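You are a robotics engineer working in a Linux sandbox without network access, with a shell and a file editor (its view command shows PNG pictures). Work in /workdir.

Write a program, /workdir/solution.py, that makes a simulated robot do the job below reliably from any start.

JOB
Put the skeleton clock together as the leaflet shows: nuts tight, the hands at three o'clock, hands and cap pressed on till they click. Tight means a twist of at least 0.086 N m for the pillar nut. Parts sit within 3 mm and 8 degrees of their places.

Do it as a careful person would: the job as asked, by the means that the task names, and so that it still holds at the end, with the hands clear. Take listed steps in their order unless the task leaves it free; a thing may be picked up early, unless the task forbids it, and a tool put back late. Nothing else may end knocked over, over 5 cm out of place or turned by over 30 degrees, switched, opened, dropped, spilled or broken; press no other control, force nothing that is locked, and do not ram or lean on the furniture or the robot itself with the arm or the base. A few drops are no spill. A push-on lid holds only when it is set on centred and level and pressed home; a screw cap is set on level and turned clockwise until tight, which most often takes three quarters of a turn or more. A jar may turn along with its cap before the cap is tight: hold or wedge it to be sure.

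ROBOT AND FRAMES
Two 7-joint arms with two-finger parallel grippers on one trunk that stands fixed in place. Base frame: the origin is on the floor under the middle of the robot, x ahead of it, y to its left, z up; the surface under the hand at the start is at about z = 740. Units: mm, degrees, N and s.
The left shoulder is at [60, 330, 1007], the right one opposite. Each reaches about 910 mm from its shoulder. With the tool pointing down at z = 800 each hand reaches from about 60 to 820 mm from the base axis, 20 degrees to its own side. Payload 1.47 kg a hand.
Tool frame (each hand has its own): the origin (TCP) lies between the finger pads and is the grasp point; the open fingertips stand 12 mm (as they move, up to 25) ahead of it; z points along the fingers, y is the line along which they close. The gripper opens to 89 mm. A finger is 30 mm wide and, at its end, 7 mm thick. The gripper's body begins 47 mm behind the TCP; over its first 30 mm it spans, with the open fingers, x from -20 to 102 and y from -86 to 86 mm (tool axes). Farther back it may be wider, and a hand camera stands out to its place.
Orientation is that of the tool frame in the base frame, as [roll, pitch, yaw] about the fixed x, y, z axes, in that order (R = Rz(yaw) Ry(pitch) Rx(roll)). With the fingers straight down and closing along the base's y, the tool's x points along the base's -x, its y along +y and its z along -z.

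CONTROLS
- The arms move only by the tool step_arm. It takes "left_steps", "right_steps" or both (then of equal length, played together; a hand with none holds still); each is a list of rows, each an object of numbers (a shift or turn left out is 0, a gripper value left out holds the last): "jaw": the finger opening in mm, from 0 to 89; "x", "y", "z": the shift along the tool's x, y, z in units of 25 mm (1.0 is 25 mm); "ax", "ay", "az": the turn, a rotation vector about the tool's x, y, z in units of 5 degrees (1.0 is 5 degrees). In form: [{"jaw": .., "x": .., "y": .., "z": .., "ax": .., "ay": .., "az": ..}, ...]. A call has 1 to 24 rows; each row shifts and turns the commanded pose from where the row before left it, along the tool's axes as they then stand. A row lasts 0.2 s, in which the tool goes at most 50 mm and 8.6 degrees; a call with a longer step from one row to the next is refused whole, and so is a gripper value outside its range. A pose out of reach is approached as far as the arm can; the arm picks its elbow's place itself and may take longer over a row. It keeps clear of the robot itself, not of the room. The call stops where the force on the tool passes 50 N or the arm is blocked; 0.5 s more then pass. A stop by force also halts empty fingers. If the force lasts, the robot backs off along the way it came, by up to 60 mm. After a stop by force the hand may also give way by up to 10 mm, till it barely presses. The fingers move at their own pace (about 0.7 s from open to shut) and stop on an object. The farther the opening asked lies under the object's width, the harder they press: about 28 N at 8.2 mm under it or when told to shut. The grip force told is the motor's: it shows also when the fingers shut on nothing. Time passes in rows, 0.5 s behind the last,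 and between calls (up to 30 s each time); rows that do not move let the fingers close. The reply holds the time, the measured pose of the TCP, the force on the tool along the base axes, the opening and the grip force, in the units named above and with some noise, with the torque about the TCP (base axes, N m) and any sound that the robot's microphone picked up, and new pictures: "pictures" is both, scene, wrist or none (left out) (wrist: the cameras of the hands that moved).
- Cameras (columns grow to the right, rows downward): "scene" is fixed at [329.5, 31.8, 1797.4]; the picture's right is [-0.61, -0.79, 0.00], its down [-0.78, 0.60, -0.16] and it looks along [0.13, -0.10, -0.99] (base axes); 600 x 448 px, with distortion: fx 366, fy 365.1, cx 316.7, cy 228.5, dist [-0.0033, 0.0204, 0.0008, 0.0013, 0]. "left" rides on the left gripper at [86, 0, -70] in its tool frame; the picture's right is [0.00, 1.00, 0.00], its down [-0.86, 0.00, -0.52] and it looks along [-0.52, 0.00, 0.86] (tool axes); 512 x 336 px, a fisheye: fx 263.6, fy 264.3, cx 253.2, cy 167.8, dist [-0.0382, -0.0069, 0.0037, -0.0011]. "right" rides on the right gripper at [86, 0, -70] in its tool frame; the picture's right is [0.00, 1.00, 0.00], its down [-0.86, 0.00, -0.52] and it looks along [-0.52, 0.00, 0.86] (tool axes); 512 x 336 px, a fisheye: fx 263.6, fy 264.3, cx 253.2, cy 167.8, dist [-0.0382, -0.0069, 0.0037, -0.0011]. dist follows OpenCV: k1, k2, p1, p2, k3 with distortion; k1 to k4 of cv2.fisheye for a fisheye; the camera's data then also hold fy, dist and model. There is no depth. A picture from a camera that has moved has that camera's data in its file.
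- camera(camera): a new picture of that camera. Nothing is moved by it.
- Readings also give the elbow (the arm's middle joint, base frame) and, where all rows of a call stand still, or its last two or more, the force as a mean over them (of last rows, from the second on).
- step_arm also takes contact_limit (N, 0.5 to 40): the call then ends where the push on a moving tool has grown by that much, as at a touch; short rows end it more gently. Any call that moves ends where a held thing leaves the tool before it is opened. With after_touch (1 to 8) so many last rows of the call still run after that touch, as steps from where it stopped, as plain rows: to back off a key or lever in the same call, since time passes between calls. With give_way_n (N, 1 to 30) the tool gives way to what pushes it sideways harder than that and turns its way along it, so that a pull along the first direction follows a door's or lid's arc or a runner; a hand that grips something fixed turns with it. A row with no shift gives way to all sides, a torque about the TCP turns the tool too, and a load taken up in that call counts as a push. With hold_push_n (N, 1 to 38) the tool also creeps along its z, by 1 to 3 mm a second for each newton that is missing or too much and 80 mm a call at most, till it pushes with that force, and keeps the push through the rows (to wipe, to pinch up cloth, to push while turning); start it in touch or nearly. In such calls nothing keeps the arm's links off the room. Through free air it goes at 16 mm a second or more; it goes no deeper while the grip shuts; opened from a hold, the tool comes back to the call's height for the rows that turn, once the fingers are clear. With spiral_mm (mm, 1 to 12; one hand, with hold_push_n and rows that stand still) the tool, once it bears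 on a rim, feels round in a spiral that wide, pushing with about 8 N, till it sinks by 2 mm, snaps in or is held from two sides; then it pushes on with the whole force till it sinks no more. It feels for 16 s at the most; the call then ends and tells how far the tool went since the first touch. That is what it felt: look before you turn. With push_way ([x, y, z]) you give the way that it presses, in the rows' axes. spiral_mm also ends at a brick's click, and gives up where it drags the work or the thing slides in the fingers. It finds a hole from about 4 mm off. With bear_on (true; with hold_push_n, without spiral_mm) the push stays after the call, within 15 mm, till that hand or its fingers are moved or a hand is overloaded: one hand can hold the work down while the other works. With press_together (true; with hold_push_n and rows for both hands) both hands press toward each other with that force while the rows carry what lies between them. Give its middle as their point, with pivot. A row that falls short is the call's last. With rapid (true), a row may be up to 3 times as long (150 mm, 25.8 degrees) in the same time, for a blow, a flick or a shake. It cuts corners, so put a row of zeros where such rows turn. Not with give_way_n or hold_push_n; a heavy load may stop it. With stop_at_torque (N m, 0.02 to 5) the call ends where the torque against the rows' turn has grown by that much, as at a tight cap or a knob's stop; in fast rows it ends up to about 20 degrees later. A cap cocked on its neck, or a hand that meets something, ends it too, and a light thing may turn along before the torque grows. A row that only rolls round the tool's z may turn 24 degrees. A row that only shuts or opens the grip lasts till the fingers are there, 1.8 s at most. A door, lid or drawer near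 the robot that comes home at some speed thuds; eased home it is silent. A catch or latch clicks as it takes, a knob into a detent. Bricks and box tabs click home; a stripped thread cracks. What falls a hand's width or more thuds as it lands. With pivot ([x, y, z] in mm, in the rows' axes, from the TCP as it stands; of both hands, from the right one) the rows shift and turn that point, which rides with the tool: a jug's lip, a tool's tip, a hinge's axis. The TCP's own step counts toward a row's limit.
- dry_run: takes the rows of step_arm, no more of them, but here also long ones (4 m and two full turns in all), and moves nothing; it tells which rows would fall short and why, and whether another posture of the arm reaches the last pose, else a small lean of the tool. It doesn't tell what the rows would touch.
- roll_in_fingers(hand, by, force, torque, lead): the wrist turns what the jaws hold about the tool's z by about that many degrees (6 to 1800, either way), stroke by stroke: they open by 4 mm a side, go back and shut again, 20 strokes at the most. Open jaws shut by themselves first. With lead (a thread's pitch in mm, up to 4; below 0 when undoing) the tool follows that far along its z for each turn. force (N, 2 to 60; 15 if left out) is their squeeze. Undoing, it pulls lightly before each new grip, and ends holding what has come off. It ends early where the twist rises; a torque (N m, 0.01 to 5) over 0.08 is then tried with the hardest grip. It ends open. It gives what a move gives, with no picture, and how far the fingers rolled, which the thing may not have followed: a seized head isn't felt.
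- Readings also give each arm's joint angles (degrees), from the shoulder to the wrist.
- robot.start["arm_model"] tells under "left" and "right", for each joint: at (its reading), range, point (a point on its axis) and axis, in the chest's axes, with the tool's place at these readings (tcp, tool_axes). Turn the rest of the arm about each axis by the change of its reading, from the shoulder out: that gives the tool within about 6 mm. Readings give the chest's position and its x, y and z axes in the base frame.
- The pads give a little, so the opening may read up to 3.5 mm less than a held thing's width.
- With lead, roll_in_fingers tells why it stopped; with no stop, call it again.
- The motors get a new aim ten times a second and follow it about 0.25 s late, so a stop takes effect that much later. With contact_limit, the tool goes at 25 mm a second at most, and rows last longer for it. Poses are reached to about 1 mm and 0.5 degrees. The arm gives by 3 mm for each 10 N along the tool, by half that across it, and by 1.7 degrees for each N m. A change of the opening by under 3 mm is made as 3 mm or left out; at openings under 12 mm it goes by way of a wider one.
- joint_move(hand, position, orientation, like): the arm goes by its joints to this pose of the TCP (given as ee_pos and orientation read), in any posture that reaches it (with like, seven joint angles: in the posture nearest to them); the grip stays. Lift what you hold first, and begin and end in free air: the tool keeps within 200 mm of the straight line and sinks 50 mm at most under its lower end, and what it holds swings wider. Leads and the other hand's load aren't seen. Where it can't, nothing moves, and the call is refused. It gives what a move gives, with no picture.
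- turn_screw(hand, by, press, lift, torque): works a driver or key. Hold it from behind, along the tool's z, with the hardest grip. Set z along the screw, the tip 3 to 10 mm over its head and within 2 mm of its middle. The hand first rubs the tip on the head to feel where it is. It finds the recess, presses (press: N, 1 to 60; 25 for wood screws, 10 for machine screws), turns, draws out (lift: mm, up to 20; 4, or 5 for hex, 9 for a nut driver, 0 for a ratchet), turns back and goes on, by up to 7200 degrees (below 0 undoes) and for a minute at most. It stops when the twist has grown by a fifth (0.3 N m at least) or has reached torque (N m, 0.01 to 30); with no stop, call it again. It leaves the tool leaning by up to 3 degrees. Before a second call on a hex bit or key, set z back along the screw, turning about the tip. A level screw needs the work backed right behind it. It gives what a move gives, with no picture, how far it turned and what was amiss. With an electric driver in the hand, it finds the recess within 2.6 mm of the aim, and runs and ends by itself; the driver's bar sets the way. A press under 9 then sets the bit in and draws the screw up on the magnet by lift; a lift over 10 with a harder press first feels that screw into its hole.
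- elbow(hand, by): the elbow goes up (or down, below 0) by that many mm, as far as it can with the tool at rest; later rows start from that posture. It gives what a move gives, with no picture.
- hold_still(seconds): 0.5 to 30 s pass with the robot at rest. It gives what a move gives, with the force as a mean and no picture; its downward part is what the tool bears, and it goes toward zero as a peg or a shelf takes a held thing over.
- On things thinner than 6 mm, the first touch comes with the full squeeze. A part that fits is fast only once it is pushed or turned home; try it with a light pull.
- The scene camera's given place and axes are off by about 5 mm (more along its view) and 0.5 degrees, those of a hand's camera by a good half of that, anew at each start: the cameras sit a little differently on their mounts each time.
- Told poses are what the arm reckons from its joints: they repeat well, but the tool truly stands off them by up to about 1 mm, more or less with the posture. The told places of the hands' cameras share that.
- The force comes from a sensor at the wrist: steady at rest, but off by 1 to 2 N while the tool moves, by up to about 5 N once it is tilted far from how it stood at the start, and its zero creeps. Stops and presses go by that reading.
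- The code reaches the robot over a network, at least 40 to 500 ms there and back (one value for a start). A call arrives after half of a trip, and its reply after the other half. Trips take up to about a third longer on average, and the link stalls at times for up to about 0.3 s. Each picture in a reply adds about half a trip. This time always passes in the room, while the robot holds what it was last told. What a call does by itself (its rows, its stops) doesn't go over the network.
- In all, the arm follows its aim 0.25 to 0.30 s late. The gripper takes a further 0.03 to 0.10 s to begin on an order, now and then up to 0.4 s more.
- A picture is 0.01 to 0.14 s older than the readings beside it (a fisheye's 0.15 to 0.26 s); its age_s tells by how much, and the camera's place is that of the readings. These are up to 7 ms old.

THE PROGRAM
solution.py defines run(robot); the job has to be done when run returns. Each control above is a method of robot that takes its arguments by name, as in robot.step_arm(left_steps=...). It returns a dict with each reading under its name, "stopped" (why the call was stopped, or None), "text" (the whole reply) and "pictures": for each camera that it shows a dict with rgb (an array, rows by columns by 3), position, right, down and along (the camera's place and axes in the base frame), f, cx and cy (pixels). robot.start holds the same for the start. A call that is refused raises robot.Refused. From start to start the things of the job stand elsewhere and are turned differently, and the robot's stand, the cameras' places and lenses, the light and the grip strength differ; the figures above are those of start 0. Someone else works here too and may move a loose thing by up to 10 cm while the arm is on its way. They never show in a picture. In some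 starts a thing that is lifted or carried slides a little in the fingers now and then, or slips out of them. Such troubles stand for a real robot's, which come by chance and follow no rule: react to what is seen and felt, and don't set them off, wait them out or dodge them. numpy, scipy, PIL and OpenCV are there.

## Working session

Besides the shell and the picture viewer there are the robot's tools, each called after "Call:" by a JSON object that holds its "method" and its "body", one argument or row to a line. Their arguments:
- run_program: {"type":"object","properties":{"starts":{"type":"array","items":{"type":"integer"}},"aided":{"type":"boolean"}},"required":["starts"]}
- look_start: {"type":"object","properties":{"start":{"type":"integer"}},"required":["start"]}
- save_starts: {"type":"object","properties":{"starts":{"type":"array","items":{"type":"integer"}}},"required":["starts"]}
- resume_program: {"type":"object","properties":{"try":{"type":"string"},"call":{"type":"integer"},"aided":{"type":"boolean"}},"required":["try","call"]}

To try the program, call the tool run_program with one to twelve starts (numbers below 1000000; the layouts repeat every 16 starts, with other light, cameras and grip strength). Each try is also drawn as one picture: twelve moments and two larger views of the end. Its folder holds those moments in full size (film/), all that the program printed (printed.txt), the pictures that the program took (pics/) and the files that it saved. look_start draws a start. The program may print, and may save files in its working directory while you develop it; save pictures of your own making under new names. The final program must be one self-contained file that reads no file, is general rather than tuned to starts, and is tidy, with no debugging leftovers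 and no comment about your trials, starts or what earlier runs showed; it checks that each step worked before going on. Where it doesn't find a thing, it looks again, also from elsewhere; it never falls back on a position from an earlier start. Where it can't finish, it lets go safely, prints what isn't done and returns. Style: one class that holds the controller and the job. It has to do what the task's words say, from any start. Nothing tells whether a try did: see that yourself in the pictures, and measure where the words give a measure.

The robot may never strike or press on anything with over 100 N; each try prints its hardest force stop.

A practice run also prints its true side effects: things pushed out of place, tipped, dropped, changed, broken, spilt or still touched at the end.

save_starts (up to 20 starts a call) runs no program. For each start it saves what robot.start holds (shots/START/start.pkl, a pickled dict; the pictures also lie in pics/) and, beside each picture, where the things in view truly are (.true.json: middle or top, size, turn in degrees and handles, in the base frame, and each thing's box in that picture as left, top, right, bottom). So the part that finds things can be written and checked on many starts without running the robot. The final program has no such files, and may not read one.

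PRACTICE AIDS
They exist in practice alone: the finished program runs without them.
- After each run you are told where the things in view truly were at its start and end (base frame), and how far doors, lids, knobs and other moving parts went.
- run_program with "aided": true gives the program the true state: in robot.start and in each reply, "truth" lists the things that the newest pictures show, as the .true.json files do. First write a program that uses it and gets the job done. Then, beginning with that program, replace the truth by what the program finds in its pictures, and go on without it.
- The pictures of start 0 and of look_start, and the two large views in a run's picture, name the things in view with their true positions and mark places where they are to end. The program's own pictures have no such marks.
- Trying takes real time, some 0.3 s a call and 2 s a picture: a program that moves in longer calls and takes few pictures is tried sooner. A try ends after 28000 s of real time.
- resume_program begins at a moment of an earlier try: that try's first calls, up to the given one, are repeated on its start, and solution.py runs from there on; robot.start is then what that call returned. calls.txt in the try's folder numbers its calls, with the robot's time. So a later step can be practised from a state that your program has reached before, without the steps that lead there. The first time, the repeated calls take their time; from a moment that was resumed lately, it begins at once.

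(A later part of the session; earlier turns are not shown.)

View /workdir/v/scenes0.png

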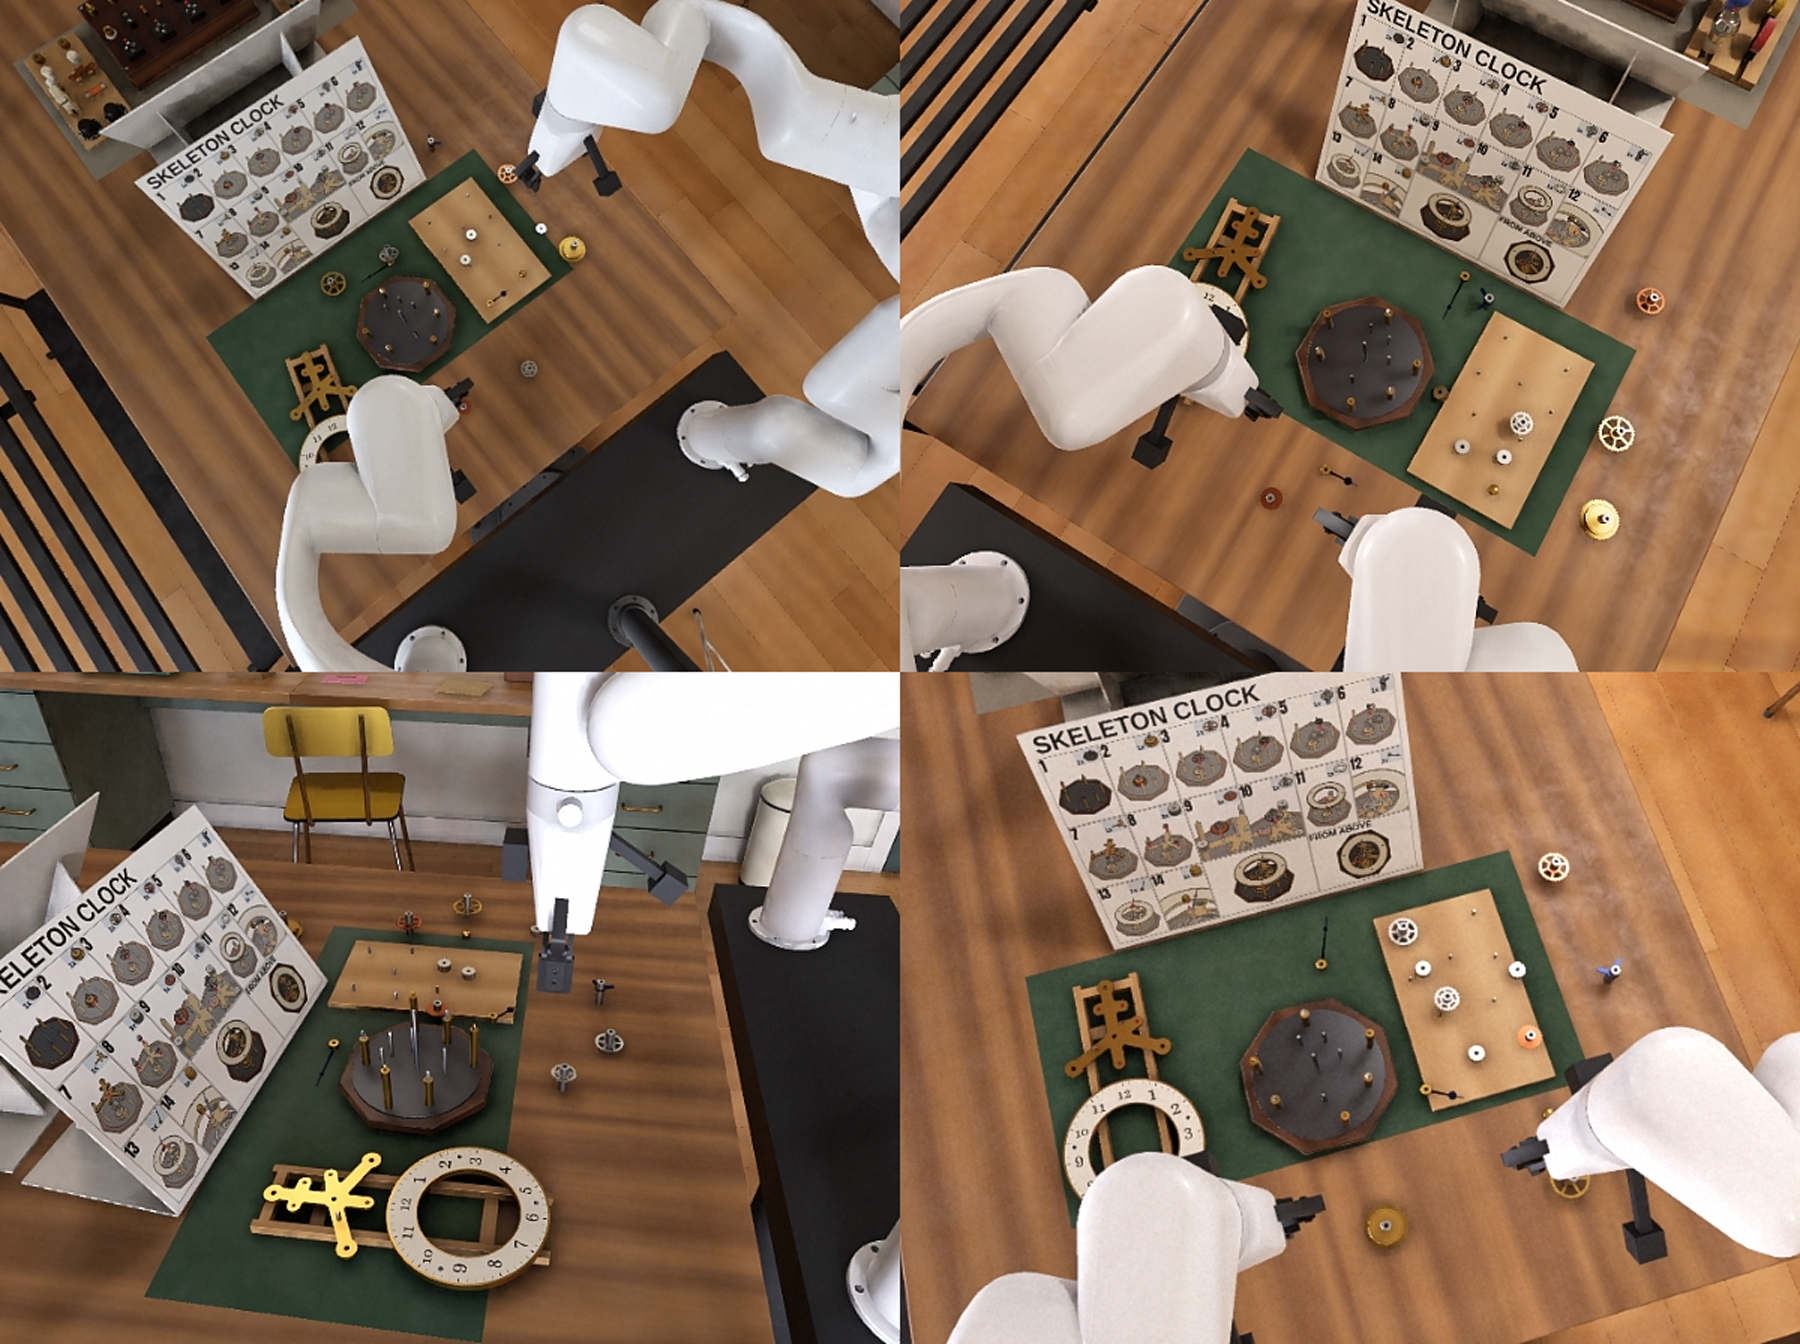

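Call:
{"method": "look_start", "body": {
  "start": 11
}}

```text
clock: 0.0
left_ee_pos: [398.3, 234.5, 1058.0]
left_orientation: [179.9, 0.2, 180.0]
left_wrist_force: [0.0, 0.0, 0.0]
left_moment: [0.0, 0.0, 0.0]
left_grip_width: 88.8
left_gripper_force: 0.1
left_joint angles: [82.1, -42.6, -46.6, 124.2, -29.6, 88.3, -134.9]
left_elbow: [73.9, 505.0, 1247.0]
right_ee_pos: [500.3, -103.1, 999.6]
right_orientation: [-180.0, 0.0, -180.0]
right_wrist_force: [0.0, 0.0, 0.0]
right_moment: [0.0, 0.0, 0.0]
right_grip_width: 88.8
right_gripper_force: 0.1
right_joint angles: [6.1, 4.0, 21.8, 107.1, -1.6, 69.2, -151.6]
right_elbow: [127.2, -302.9, 1296.1]
chest position: [0.0, -0.1, 1006.8]
chest axes: [[1.0, 0.0004, 0.0], [-0.0004, 1.0, 0.0], [0.0, 0.0, 1.0]]
pictures: runs/002_start11/pics/000_scene.png, runs/002_start11/pics/000_right.png, runs/002_start11/pics/000_left.png
```

View /workdir/v/scenes1.png

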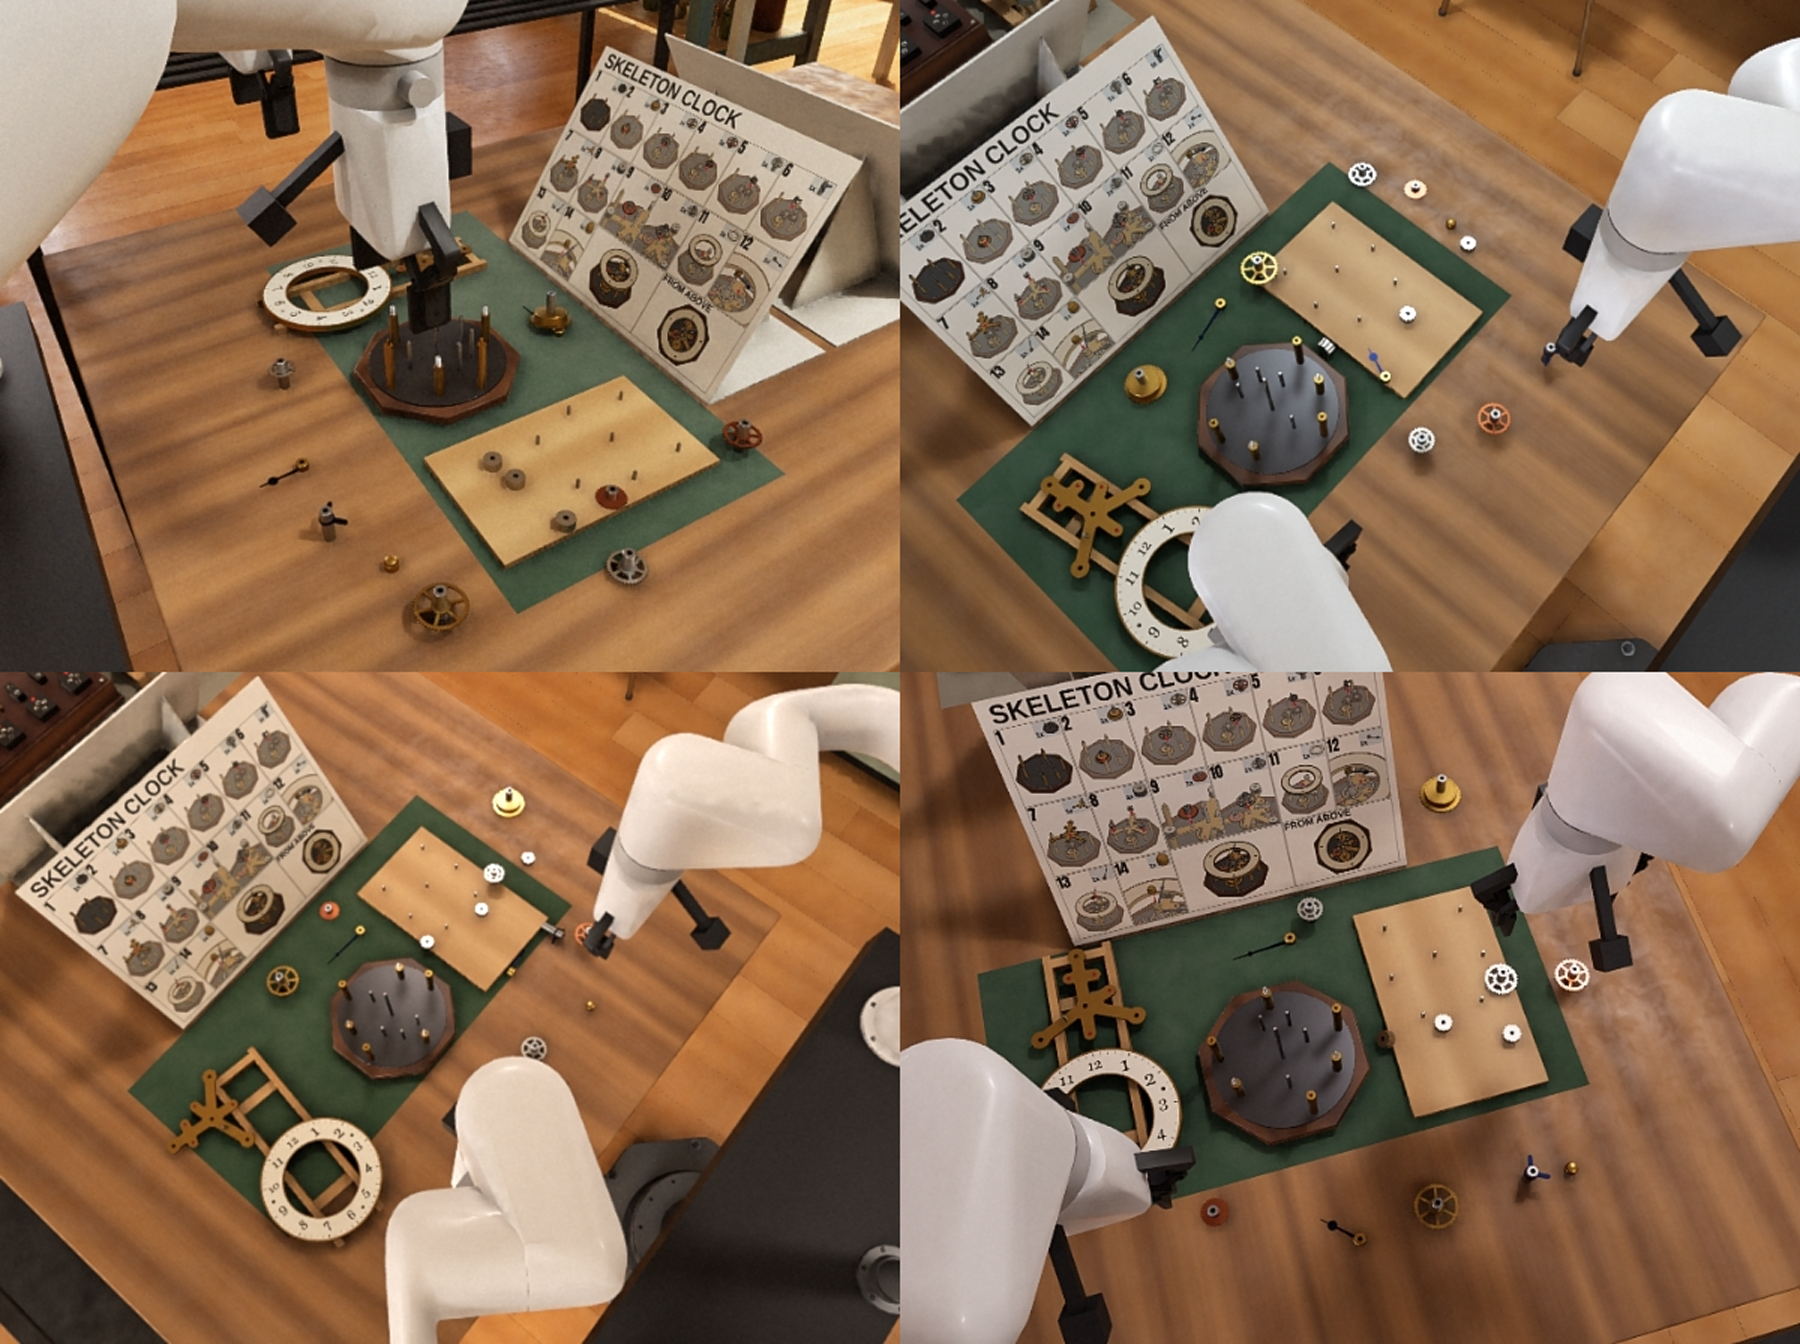

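View /workdir/v/scenes2.png

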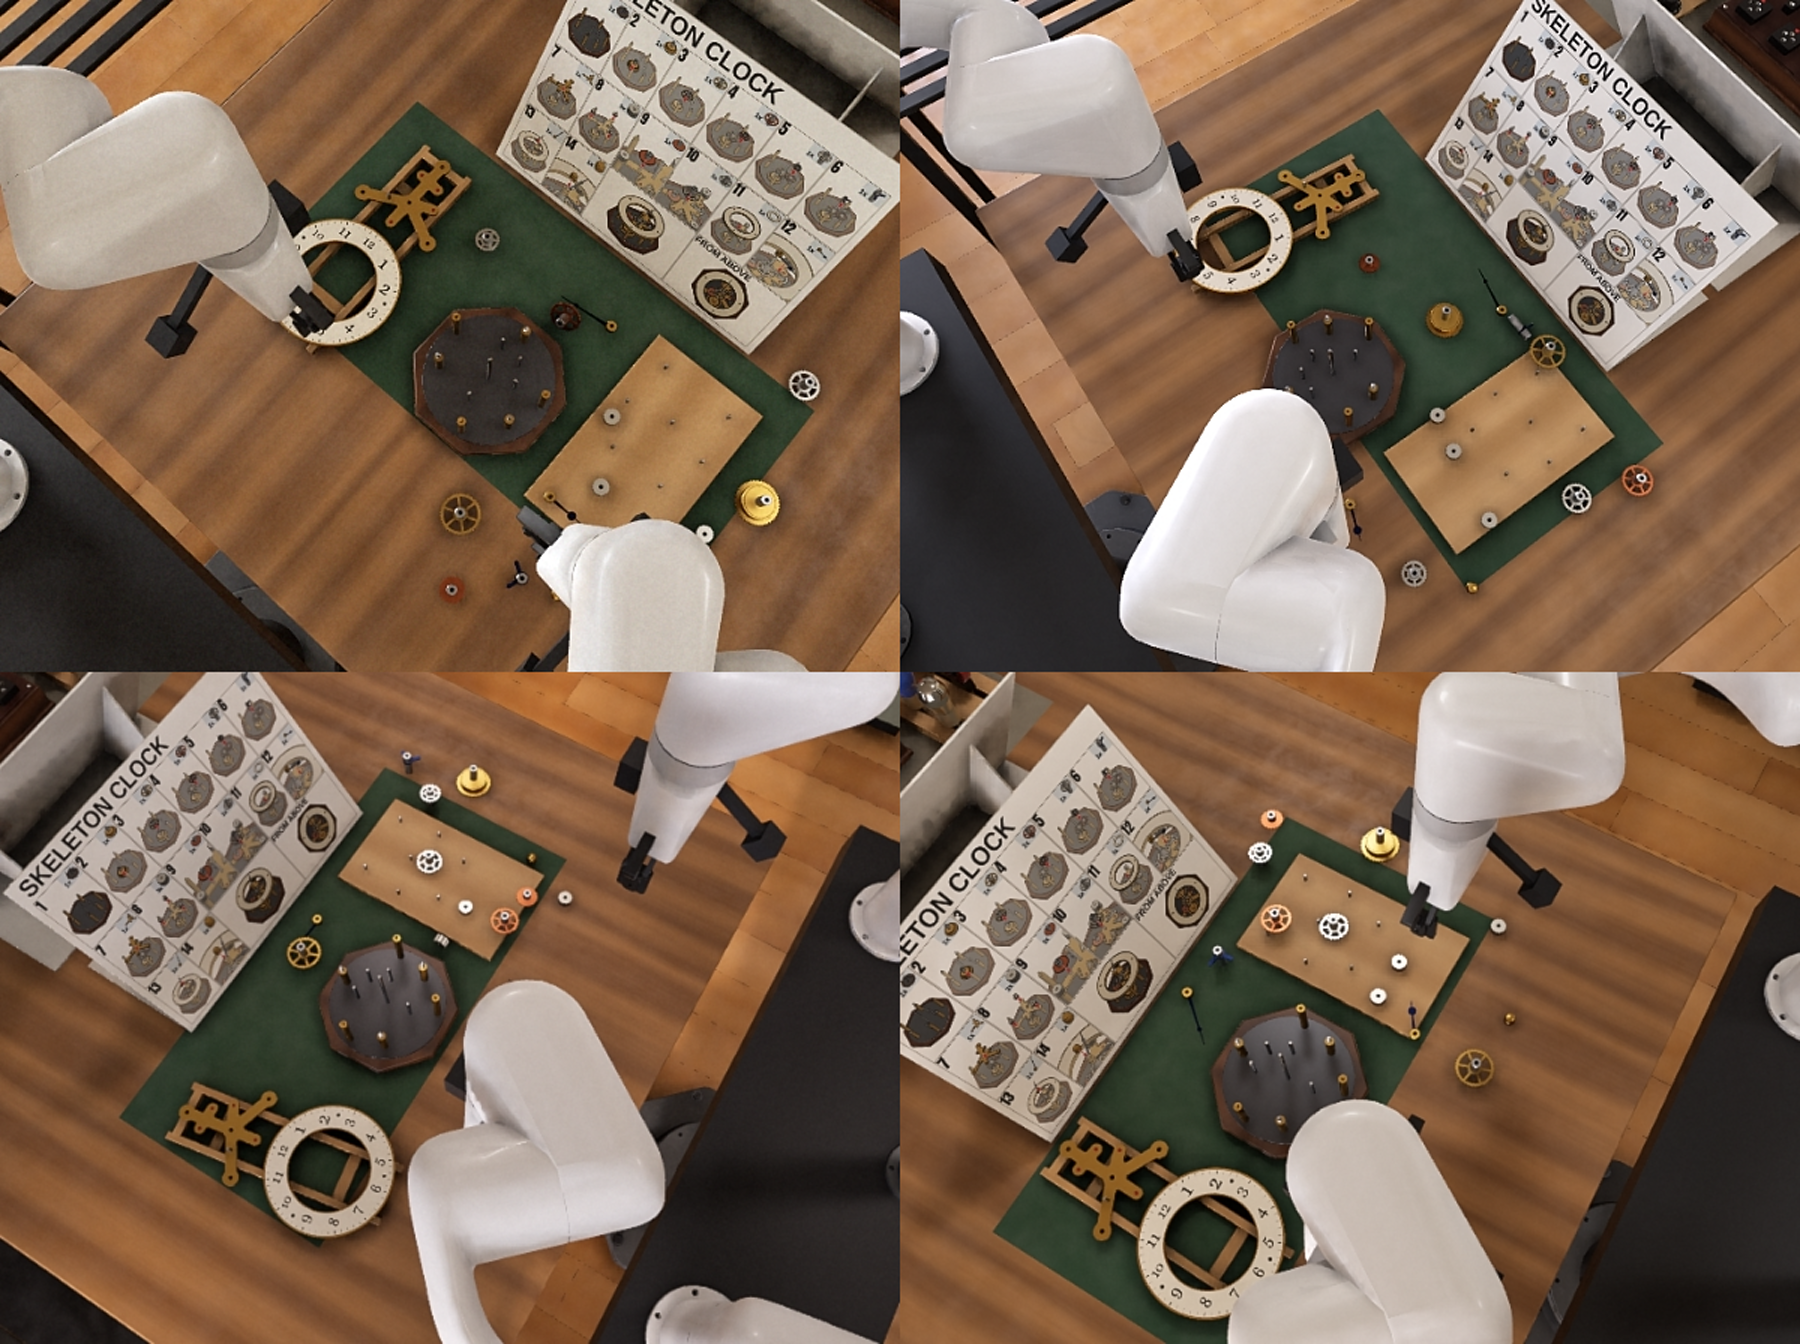

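View /workdir/v/scenes3.png

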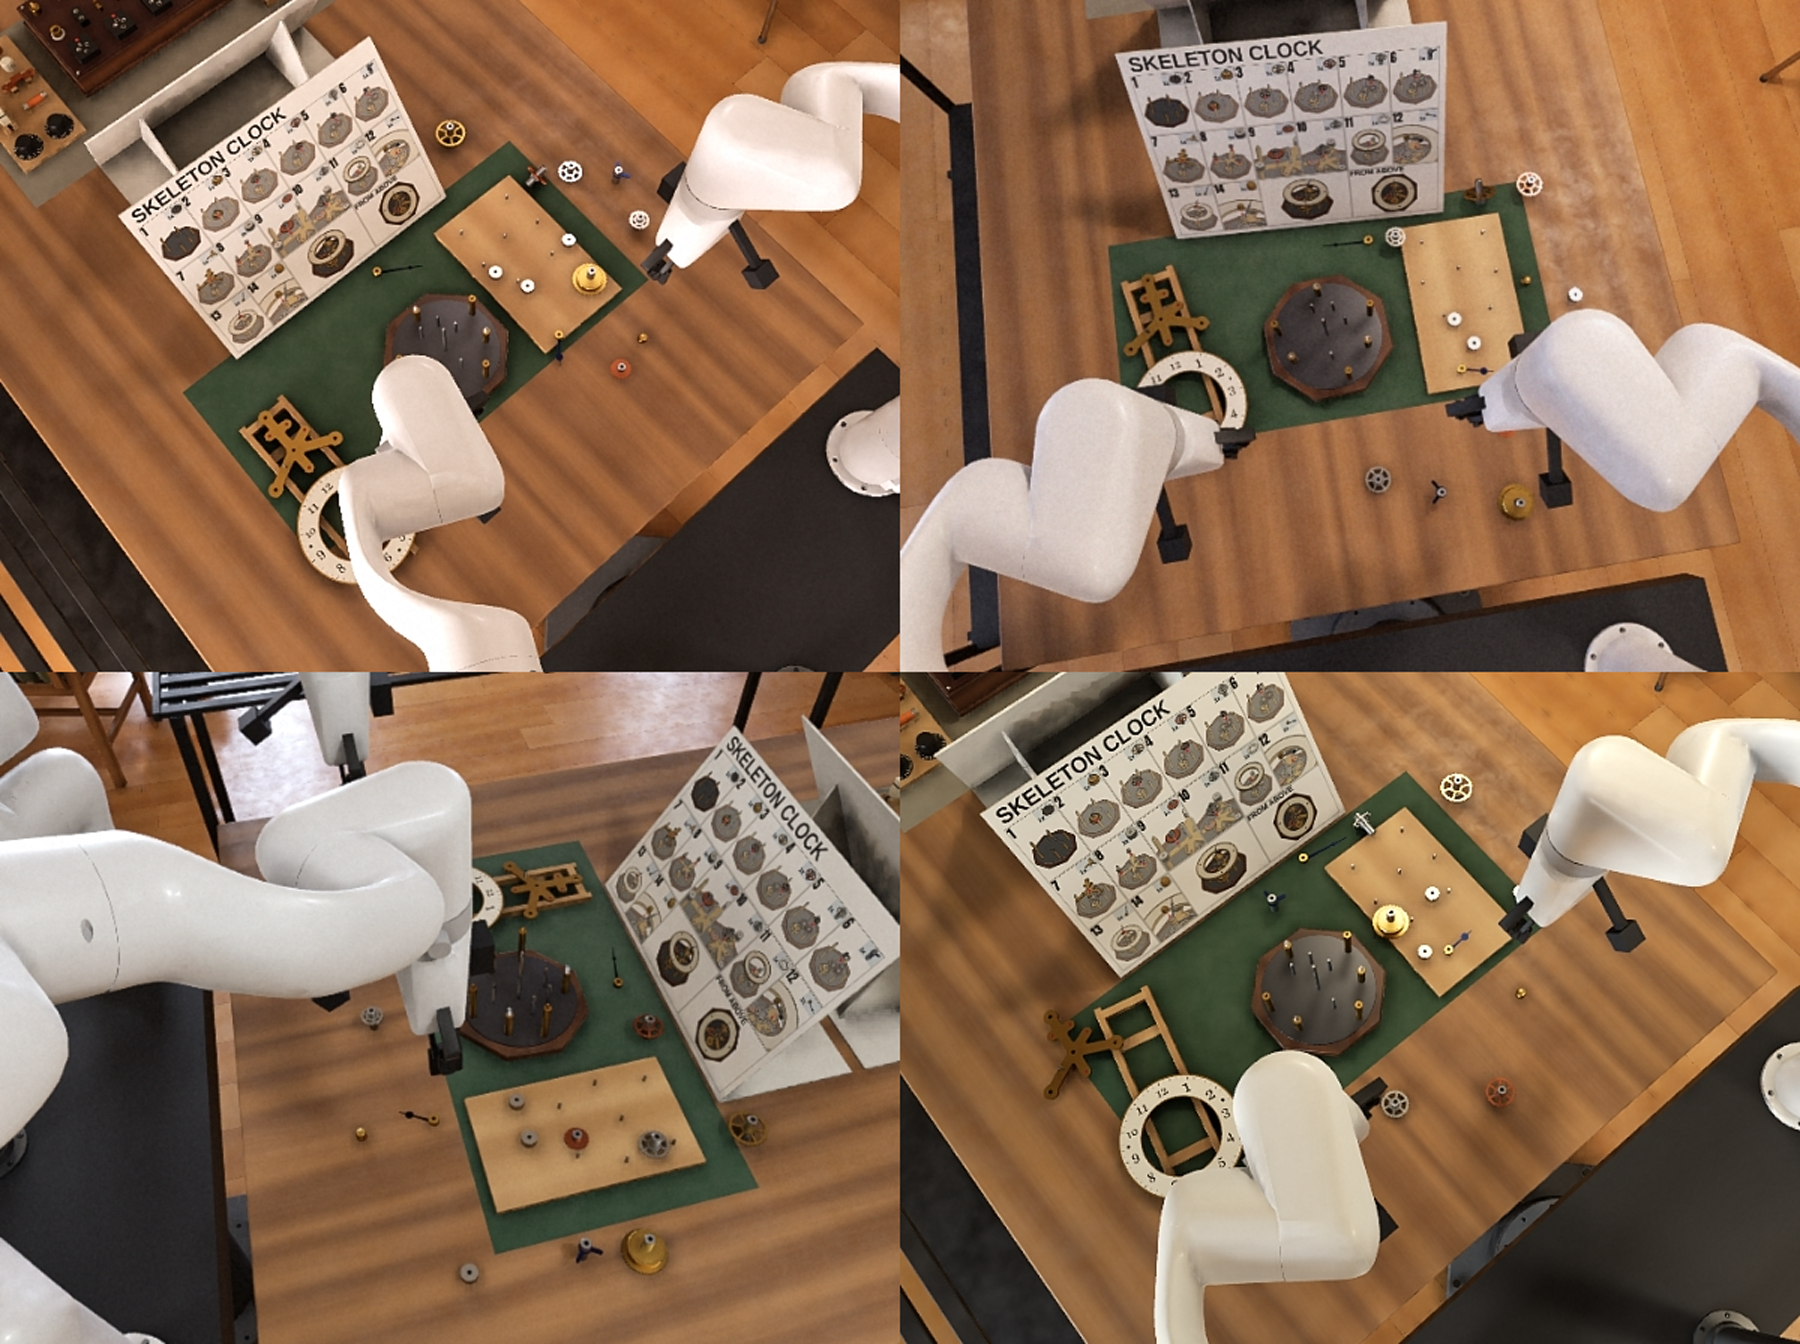

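```bash
cd /workdir; python3 -c "import torch" ; python3 -c "import sklearn"; python3 -c "import numba"; python3 -c "import matplotlib"; which gcc g++ cc; python3 --version; pip list 2>/dev/null | head -30
mkdir -p dev; cat > dev/base.py <<'EOF'
import math, pickle, time
import numpy as np, cv2
from scipy.spatial.transform import Rotation as Rot

def rpy(o): return Rot.from_euler('xyz', o, degrees=True).as_matrix()
def rz(a): return Rot.from_euler('z', a, degrees=True).as_matrix()
def ry(a): return Rot.from_euler('y', a, degrees=True).as_matrix()
def rx(a): return Rot.from_euler('x', a, degrees=True).as_matrix()
DOWN = np.diag([-1., 1., -1.])
CAM_P = np.array([86., 0, -70])
CAM_A = np.array([-0.5187, 0, 0.855])

class X:
    def __init__(s, robot):
        s.r = robot; s.last = robot.start; s.shots = []; s.log=[]
    def pose(s, h):
        return np.array(s.last[h + '_ee_pos'], float), rpy(s.last[h + '_orientation'])
    def rows(s, h, p1, R1, step=40., turn=8., jaw=None, start=None):
        p0, R0 = start or s.pose(h)
        rv = Rot.from_matrix(R0.T @ R1).as_rotvec()
        n = int(max(1, math.ceil(np.linalg.norm(p1 - p0) / step), math.ceil(np.degrees(np.linalg.norm(rv)) / turn)))
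        out = []
        for i in range(n):
            R = R0 @ Rot.from_rotvec(rv * i / n).as_matrix()
            d = R.T @ (p1 - p0) / n / 25
            a = np.degrees(rv) / n / 5
            row = dict(x=d[0], y=d[1], z=d[2], ax=a[0], ay=a[1], az=a[2])
            row = {k: float(v) for k, v in row.items()}
            if jaw is not None: row['jaw'] = float(jaw)
            out.append(row)
        return out
    def step(s, h, rows, **kw):
        s.last = s.r.step_arm(**{h + '_steps': rows}, **kw)
        return s.last
    def move(s, h, p, R=None, step=40., turn=8., jaw=None, still=0, **kw):
        p = np.array(p, float)
        if R is None: R = s.pose(h)[1]
        rows = s.rows(h, p, R, step, turn, jaw) + [{}] * still
        for i in range(0, len(rows), 24):
            r = s.step(h, rows[i:i + 24], **kw)
            if r['stopped']:
                print('STOP', r['stopped']); break
        q, Q = s.pose(h)
        print(h, 'move', p.round(1), 'err', (q - p).round(2), np.degrees(Rot.from_matrix(Q @ R.T).as_rotvec()).round(2), 't', s.last['clock'], 'J', s.last[h + '_joint angles'], 'F', s.last[h+'_wrist_force'])
        return r
    def shot(s, h, tag=''):
        r = s.r.camera(camera=h)
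        pic = dict(r['pictures'][h]); pic['tag'] = tag; pic['hand'] = h
        if h != 'scene':
            pic['tcp'], pic['R'] = s.pose(h)
            pic['jaw'] = s.last[h + '_grip_width']
        if 'truth' in r: pic['truth'] = r['truth']
        s.shots.append(pic)
        return pic
    def view(s, h, target, dist, yaw=0, tilt=31.2):
        """camera axis through target, tilt from vertical"""
        R = rz(yaw) @ ry(-(tilt - 31.2)) @ DOWN
        c = np.array(target, float) - R @ CAM_A * dist
        return c - R @ CAM_P, R
    def save(s, name='shots.pkl'):
        pickle.dump(s.shots, open(name, 'wb'))
EOF
cat > dev/e1.py <<'EOF'
def run(robot):
    x = X(robot)
    print(robot.start.get('truth'))
    x.move('left', [350, 400, 1050], DOWN, still=2)
    print(x.last['text']); print(x.last.keys())
    x.move('right', [550, -100, 1050], DOWN, still=2)
    t=time.time()
    for y in (-60, 40, 140):
        p, R = x.view('right', [860, y, 860], 260, 0, 55)
        x.move('right', p, R, still=2)
        x.shot('right', 'leaf')
    print(time.time()-t)
    r = robot.camera(camera='scene'); print(r['text'], r.keys())
    x.move('right', [550, 0, 1000], DOWN, still=2)
    for yaw in (0, 45, 90, -45):
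        p, R = x.view('right', [582, 1, 800], 230, yaw, 31.2)
        x.move('right', p, R, still=2)
        x.shot('right', 'back')
    x.save()
EOF
cat dev/base.py dev/e1.py > solution.py
```

```text
Python 3.13.15
Traceback (most recent call last):
  File "<string>", line 1, in <module>
    import torch
ModuleNotFoundError: No module named 'torch'
Traceback (most recent call last):
  File "<string>", line 1, in <module>
    import sklearn
ModuleNotFoundError: No module named 'sklearn'
Traceback (most recent call last):
  File "<string>", line 1, in <module>
    import numba
ModuleNotFoundError: No module named 'numba'
Traceback (most recent call last):
  File "<string>", line 1, in <module>
    import matplotlib
ModuleNotFoundError: No module named 'matplotlib'
which: no gcc in (/usr/local/sbin:/usr/local/bin:/usr/sbin:/usr/bin:/sbin:/bin)
which: no g++ in (/usr/local/sbin:/usr/local/bin:/usr/sbin:/usr/bin:/sbin:/bin)
which: no cc in (/usr/local/sbin:/usr/local/bin:/usr/sbin:/usr/bin:/sbin:/bin)
```

Call:
{"method": "run_program", "body": {
  "starts": [0],
  "aided": true
}}

```text
start 0: the program ran to its end; ended at 24 s after 18 calls; force stops 0; side effects: none; picture: runs/003_start0/film.png
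truly, at the start (base frame, mm): clock back middle [582.0, 1.0, 797.0], turned -89.0 degrees; spring barrel middle [504.0, -353.0, 760.0], turned 40.0 degrees; great wheel middle [731.0, 69.0, 759.0], turned -179.0 degrees; copper wheel middle [704.0, -343.0, 759.0], turned 164.0 degrees; escape wheel middle [366.0, -130.0, 759.0], turned 153.0 degrees; blued anchor middle [850.0, -263.0, 759.0], turned -68.0 degrees; front plate middle [595.0, 205.0, 760.0], turned -104.0 degrees; small wheel middle [385.0, 11.0, 747.0], turned -152.0 degrees; hour wheel middle [719.0, -56.0, 756.0], turned -81.0 degrees; enamel dial middle [439.0, 245.0, 756.0], turned -104.0 degrees; pillar nut middle [612.0, -166.0, 753.0], turned -169.0 degrees; pillar nut middle [647.0, -207.0, 753.0], turned -146.0 degrees; pillar nut middle [575.0, -328.0, 746.0], turned -90.0 degrees; hour hand middle [514.0, -173.0, 752.0], turned -90.0 degrees; minute hand middle [704.0, -14.0, 744.0], turned -3.0 degrees; centre cap middle [522.0, -240.0, 755.0], turned 174.0 degrees
truly, at the end (base frame, mm): clock back middle [582.0, 1.0, 797.0], turned -89.0 degrees; spring barrel middle [504.0, -353.0, 760.0], turned 40.0 degrees; great wheel middle [731.0, 69.0, 759.0], turned -179.0 degrees; copper wheel middle [704.0, -343.0, 759.0], turned 164.0 degrees; escape wheel middle [366.0, -130.0, 759.0], turned 153.0 degrees; blued anchor middle [850.0, -263.0, 759.0], turned -68.0 degrees; front plate middle [595.0, 205.0, 760.0], turned -104.0 degrees; small wheel middle [385.0, 11.0, 747.0], turned -152.0 degrees; hour wheel middle [719.0, -56.0, 756.0], turned -81.0 degrees; enamel dial middle [439.0, 245.0, 756.0], turned -104.0 degrees; pillar nut middle [612.0, -166.0, 753.0], turned -169.0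 degrees; pillar nut middle [647.0, -207.0, 753.0], turned -146.0 degrees; pillar nut middle [575.0, -328.0, 746.0], turned -90.0 degrees; hour hand middle [514.0, -173.0, 752.0], turned -90.0 degrees; minute hand middle [704.0, -14.0, 744.0], turned -3.0 degrees; centre cap middle [522.0, -240.0, 755.0], turned 174.0 degrees
, 133.6, -22.5, 86.8, -168.7]
left_elbow: [-68.9, 453.1, 1245.0]
right_ee_pos: [581.0, -321.4, 1015.2]
right_orientation: [179.9, 0.1, -180.0]
right_wrist_force: [0.0, -0.2, 0.1]
right_mean force: [-0.04, -0.18, -0.03]
right_moment: [0.02, 0.02, 0.0]
right_grip_width: 88.8
right_gripper_force: 0.1
right_joint angles: [114.6, -42.5, -88.2, 96.0, -42.5, 86.6, -150.0]
right_elbow: [190.0, -487.2, 1223.9]
left joints allow a turn about the tool's z of: [70.0, -360.0]
chest position: [0.1, -0.1, 1007.0]
chest axes: [[1.0, 0.0, 0.0], [0.0, 1.0, 0.0], [0.0, 0.0, 1.0]]
dict_keys(['stopped', 'text', 'clock', 'left_ee_pos', 'left_orientation', 'left_wrist_force', 'left_mean force', 'left_moment', 'left_grip_width', 'left_gripper_force', 'left_joint angles', 'left_elbow', 'right_ee_pos', 'right_orientation', 'right_wrist_force', 'right_mean force', 'right_moment', 'right_grip_width', 'right_gripper_force', 'right_joint angles', 'right_elbow', "left joints allow a turn about the tool's z of", 'chest position', 'chest axes', 'truth', 'pictures'])
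right move [ 550. -100. 1050.] err [-0.3  0.1  0.3] [ 0.1 -0.1 -0.1] t 5.2 J [146.4, -38.2, -95.1, 85.7, -38.0, 90.1, -130.2] F [-0.2, 0.3, 0.5]
right move [753.8 -60.  979.6] err [-0.03 -0.6  -0.63] [-0.09  0.1  -0.04] t 7.6 J [172.6, -56.7, -115.5, 60.6, -66.4, 71.0, -132.1] F [0.2, -0.2, 0.2]
right move [753.8  40.  979.6] err [ -1.53 -67.8   -1.13] [ 0.37 -0.1   0.26] t 9.3 J [175.2, -72.0, -88.9, 54.5, -94.0, 85.6, -129.9] F [0.0, 0.0, 0.4]
right move [753.8 140.  979.6] err [  -2.33 -167.6    -1.03] [ 0.27 -0.2   0.22] t 10.6 J [175.1, -71.9, -89.0, 54.8, -94.0, 85.6, -129.7] F [0.0, 0.3, 0.2]
6.03905177116394
taken dict_keys(['stopped', 'text', 'taken', 'truth', 'pictures'])
right move [ 550.    0. 1000.] err [-0.1  0.7  0.1] [-0.2  0.  -0.3] t 13.7 J [167.1, -67.7, -78.3, 75.7, -70.6, 106.2, -111.9] F [0.5, -0.5, 0.2]
right move [548.7   1.  926.6] err [ 0.1   0.2  -0.25] [-0.2 -0.   0.2] t 15.2 J [163.2, -73.1, -82.3, 84.9, -73.7, 99.0, -109.7] F [0.0, 0.0, 0.3]
right move [558.5 -22.5 926.6] err [ 0.15 -0.05 -0.45] [ 0.42 -0.14  0.1 ] t 17.9 J [159.9, -76.6, -78.6, 86.7, -77.0, 101.4, -155.8] F [0.2, -0.2, 0.0]
right move [582.  -32.3 926.6] err [-13.6    5.6   -0.45] [  0.34   0.13 -26.2 ] t 19.6 J [161.9, -82.1, -73.3, 84.3, -83.2, 107.0, -175.4] F [0.4, -0.1, 0.3]
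right move [558.5  24.5 926.6] err [ 0.05 -0.15 -0.25] [-0.14  0.   -0.2 ] t 23.9 J [169.7, -77.9, -78.2, 78.0, -80.3, 103.9, -64.7] F [0.2, -0.1, 0.1]
```

```bash
cd /workdir; ls -R runs/003_start0 | head -60; cat runs/003_start0/calls.txt; head -c 3500 runs/003_start0/printed.txt
```

```text
runs/003_start0:
calls.txt
film
film.png
pics
printed.txt
shots.pkl
solution.py

runs/003_start0/film:
00_0s.png
01_5s.png
02_5s.png
03_11s.png
04_11s.png
05_11s.png
06_11s.png
07_18s.png
08_18s.png
09_24s.png
10_24s.png
11_24s.png

runs/003_start0/pics:
000_left.json
000_left.png
000_right.json
000_right.png
000_scene.json
000_scene.png
005_right.json
005_right.png
007_right.json
007_right.png
010_right.json
010_right.png
011_scene.json
011_scene.png
014_right.json
014_right.png
017_right.json
017_right.png
019_right.json
019_right.png
022_right.json
022_right.png
1 2.9 s step_arm
2 5.2 s step_arm
3 7.6 s step_arm
4 7.8 s camera
5 9.3 s step_arm
6 9.5 s camera
7 10.6 s step_arm
8 10.8 s camera
9 11.2 s camera
10 13.7 s step_arm
11 15.2 s step_arm
12 15.4 s camera
13 17.9 s step_arm
14 18.2 s camera
15 19.6 s step_arm
16 19.9 s camera
17 23.9 s step_arm
18 24.2 s camera
[{'name': 'clock back', 'centre': [582.0, 1.0, 797.0], 'size': [185.0, 185.0, 115.0], 'yaw': -89.0, 'tilt': 0, 'foot_top_z': [740.0, 855.0]}, {'name': 'spring barrel', 'centre': [504.0, -353.0, 760.0], 'size': [54.0, 54.0, 39.0], 'yaw': 40.0, 'tilt': 0, 'foot_top_z': [740.0, 779.0]}, {'name': 'great wheel', 'centre': [731.0, 69.0, 759.0], 'size': [49.0, 49.0, 39.0], 'yaw': -179.0, 'tilt': 0, 'foot_top_z': [740.0, 779.0]}, {'name': 'copper wheel', 'centre': [704.0, -343.0, 759.0], 'size': [41.0, 41.0, 39.0], 'yaw': 164.0, 'tilt': 0, 'foot_top_z': [740.0, 779.0]}, {'name': 'escape wheel', 'centre': [366.0, -130.0, 759.0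], 'size': [32.0, 32.0, 39.0], 'yaw': 153.0, 'tilt': 0, 'foot_top_z': [740.0, 779.0]}, {'name': 'blued anchor', 'centre': [850.0, -263.0, 759.0], 'size': [21.0, 33.0, 39.0], 'yaw': -68.0, 'tilt': 0, 'foot_top_z': [740.0, 779.0]}, {'name': 'front plate', 'centre': [595.0, 205.0, 760.0], 'size': [133.0, 118.0, 17.0], 'yaw': -104.0, 'tilt': 0, 'foot_top_z': [752.0, 769.0]}, {'name': 'small wheel', 'centre': [385.0, 11.0, 747.0], 'size': [32.0, 32.0, 14.0], 'yaw': -152.0, 'tilt': 0, 'foot_top_z': [740.0, 754.0]}, {'name': 'hour wheel', 'centre': [719.0, -56.0, 756.0], 'size': [39.0, 39.0, 25.0], 'yaw': -81.0, 'tilt': 27, 'foot_top_z': [733.0, 779.0]}, {'name': 'enamel dial', 'centre': [439.0, 245.0, 756.0], 'size': [170.0, 170.0, 8.0], 'yaw': -104.0, 'tilt': 0, 'foot_top_z': [752.0, 760.0]}, {'name': 'pillar nut', 'centre': [612.0, -166.0, 753.0], 'size': [20.0, 20.0, 11.0], 'yaw': -169.0, 'tilt': 0, 'foot_top_z': [748.0, 759.0]}, {'name': 'pillar nut', 'centre': [647.0, -207.0, 753.0], 'size': [20.0, 20.0, 11.0], 'yaw': -146.0, 'tilt': 0, 'foot_top_z': [748.0, 759.0]}, {'name': 'pillar nut', 'centre': [575.0, -328.0, 746.0], 'size': [20.0, 20.0, 11.0], 'yaw': -90.0, 'tilt': 0, 'foot_top_z': [740.0, 751.0]}, {'name': 'hour hand', 'centre': [514.0, -173.0, 752.0], 'size': [55.0, 13.0, 9.0], 'yaw': -90.0, 'tilt': 0, 'foot_top_z': [748.0, 757.0]}, {'name': 'minute hand', 'centre': [704.0, -14.0, 744.0], 'size': [13.0, 81.0, 9.0], 'yaw': -3.0, 'tilt': 0, 'foot_top_z': [740.0, 749.0]}, {'name': 'centre cap', 'centre': [522.0, -240.0, 755.0], 'size': [14.0, 14.0, 13.0], 'yaw': 174.0, 'tilt': 0, 'foot_top_z': [748.0, 761.0]}]
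left move [ 350.  400. 1050.] err [-0.1 -0.3  0.3] [-0.   0.1  0.1] t 2.9 J [34.3, -45.0, -32.7, 133.6, -22.5, 86.8, -168.7] F [0.1, -0.1, 0.0]
clock: 2.9
left_ee_pos: [349.9, 399.7, 1050.3]
left_orientation: [180.0, -0.1, -179.9]
left_wrist_force: [0.1, -0.1, 0.0]
left_mean force: [0.01, 0.3, 0.1]
left_moment: [0.02, 0.02, -0.01]
left_grip_width: 88.8
left_gripper_force: 0.0
left_joint angles: [34.3, -45.0, -32.7, 133.6, -22.5, 86.8, -168.7]
left_elbow: [-68.9, 453.1, 1245.0]
right_ee_pos: [581.0, -321.4, 1015.2]
right_orientation: [179.9, 0.1, -180.0]
right_wrist_force: [0.0, -0.2, 0.1]
right_mean force: [-0.04, -0.18, -0.03]
right_moment: [0.02, 0.02, 0.0]
right_grip_width: 88.8
right_gripper_force: 0.1
right_joint angles: [114.6, -42.5, -88.2, 96.0, -42.5, 86.6, -150.0]
right_elbow: [190.0, -487.2, 1223.9]
left joints allow a turn about the tool's z of: [70.0, -360.0]
chest position: [0.1, -0.1, 1007.0]
chest axes: [[1.0, 0.0, 0.0], [0.0, 1.0, 0.0], [0.0, 0.0, 1.0]]
dict_keys(['stopped', 'text', 'clock', 'left_ee_pos', 'left_orientation', 'left_wrist_force', 'left_mean force', 'left_moment', 'left_grip_width', 'left_gripper_force', 'left_joint angles', 'left_elbow', 'right_ee_pos', 'right_orientation', 'right
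```

View /workdir/runs/003_start0/film.png

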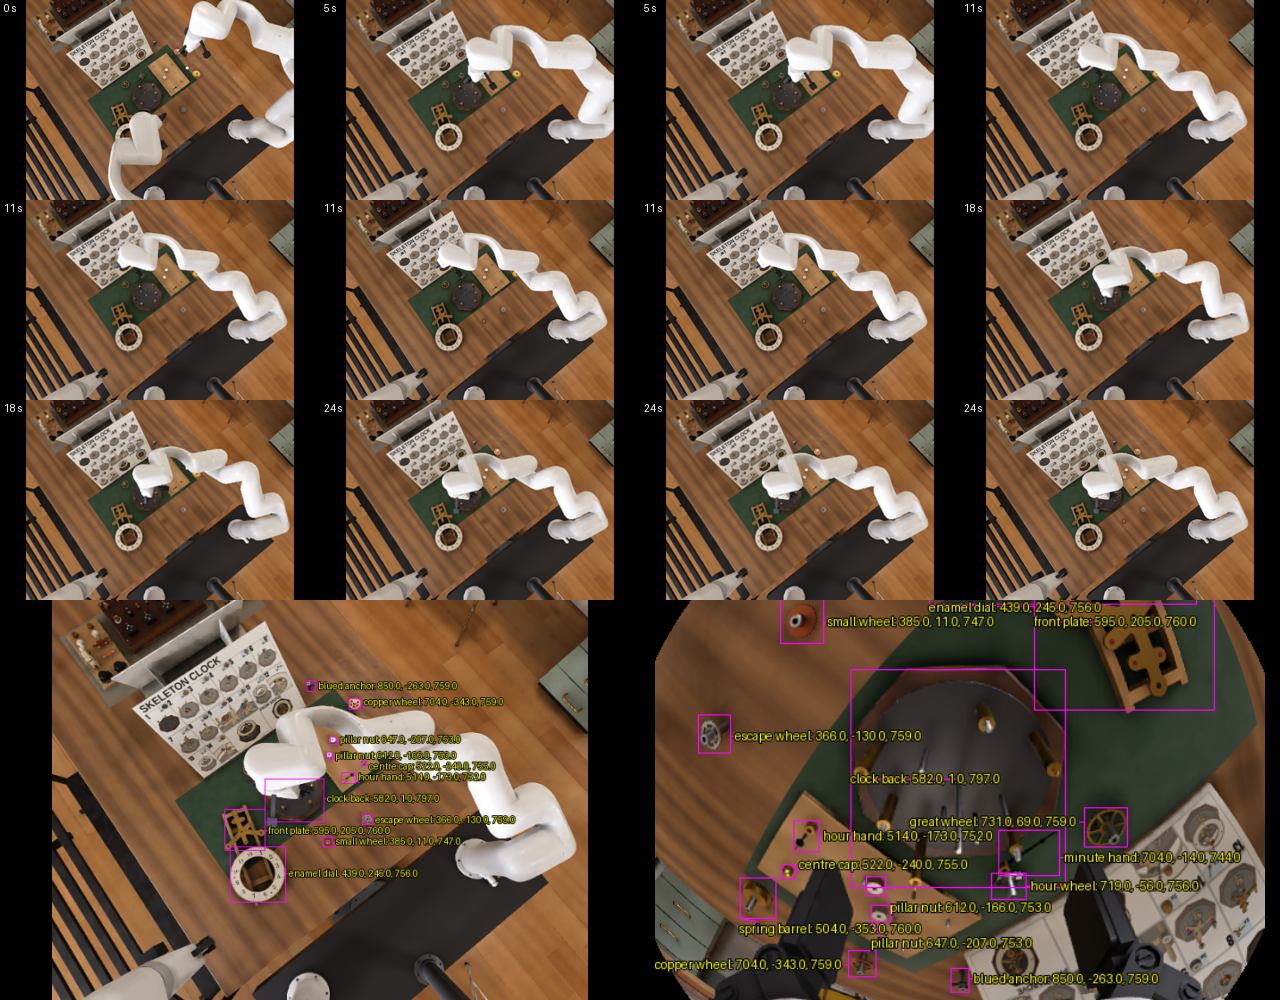

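```bash
cd /workdir; cat > dev/mont.py <<'EOF'
import sys, cv2, numpy as np
def mont(ims, cols, scale=1.0, out='v/m.png'):
    ims=[cv2.resize(i,None,fx=scale,fy=scale,interpolation=cv2.INTER_CUBIC) for i in ims]
    h=max(i.shape[0] for i in ims); w=max(i.shape[1] for i in ims)
    rows=(len(ims)+cols-1)//cols
    m=np.zeros((rows*h,cols*w,3),np.uint8)
    for k,i in enumerate(ims):
        if i.ndim==2: i=cv2.cvtColor(i,cv2.COLOR_GRAY2BGR)
        m[k//cols*h:k//cols*h+i.shape[0],k%cols*w:k%cols*w+i.shape[1]]=i
    cv2.imwrite(out,m)
if __name__=='__main__':
    cols=int(sys.argv[1]); sc=float(sys.argv[2])
    mont([cv2.imread(f) for f in sys.argv[3:]],cols,sc)
EOF
cd runs/003_start0/pics; python3 - <<'EOF'
import cv2,numpy as np,sys
sys.path.insert(0,'/workdir/dev')
from mont import mont
mont([cv2.rotate(cv2.imread(f),cv2.ROTATE_180) for f in ['007_right.png','014_right.png']],1,2.5,'/workdir/v/m.png')
EOF
```

```text
(no output)
```

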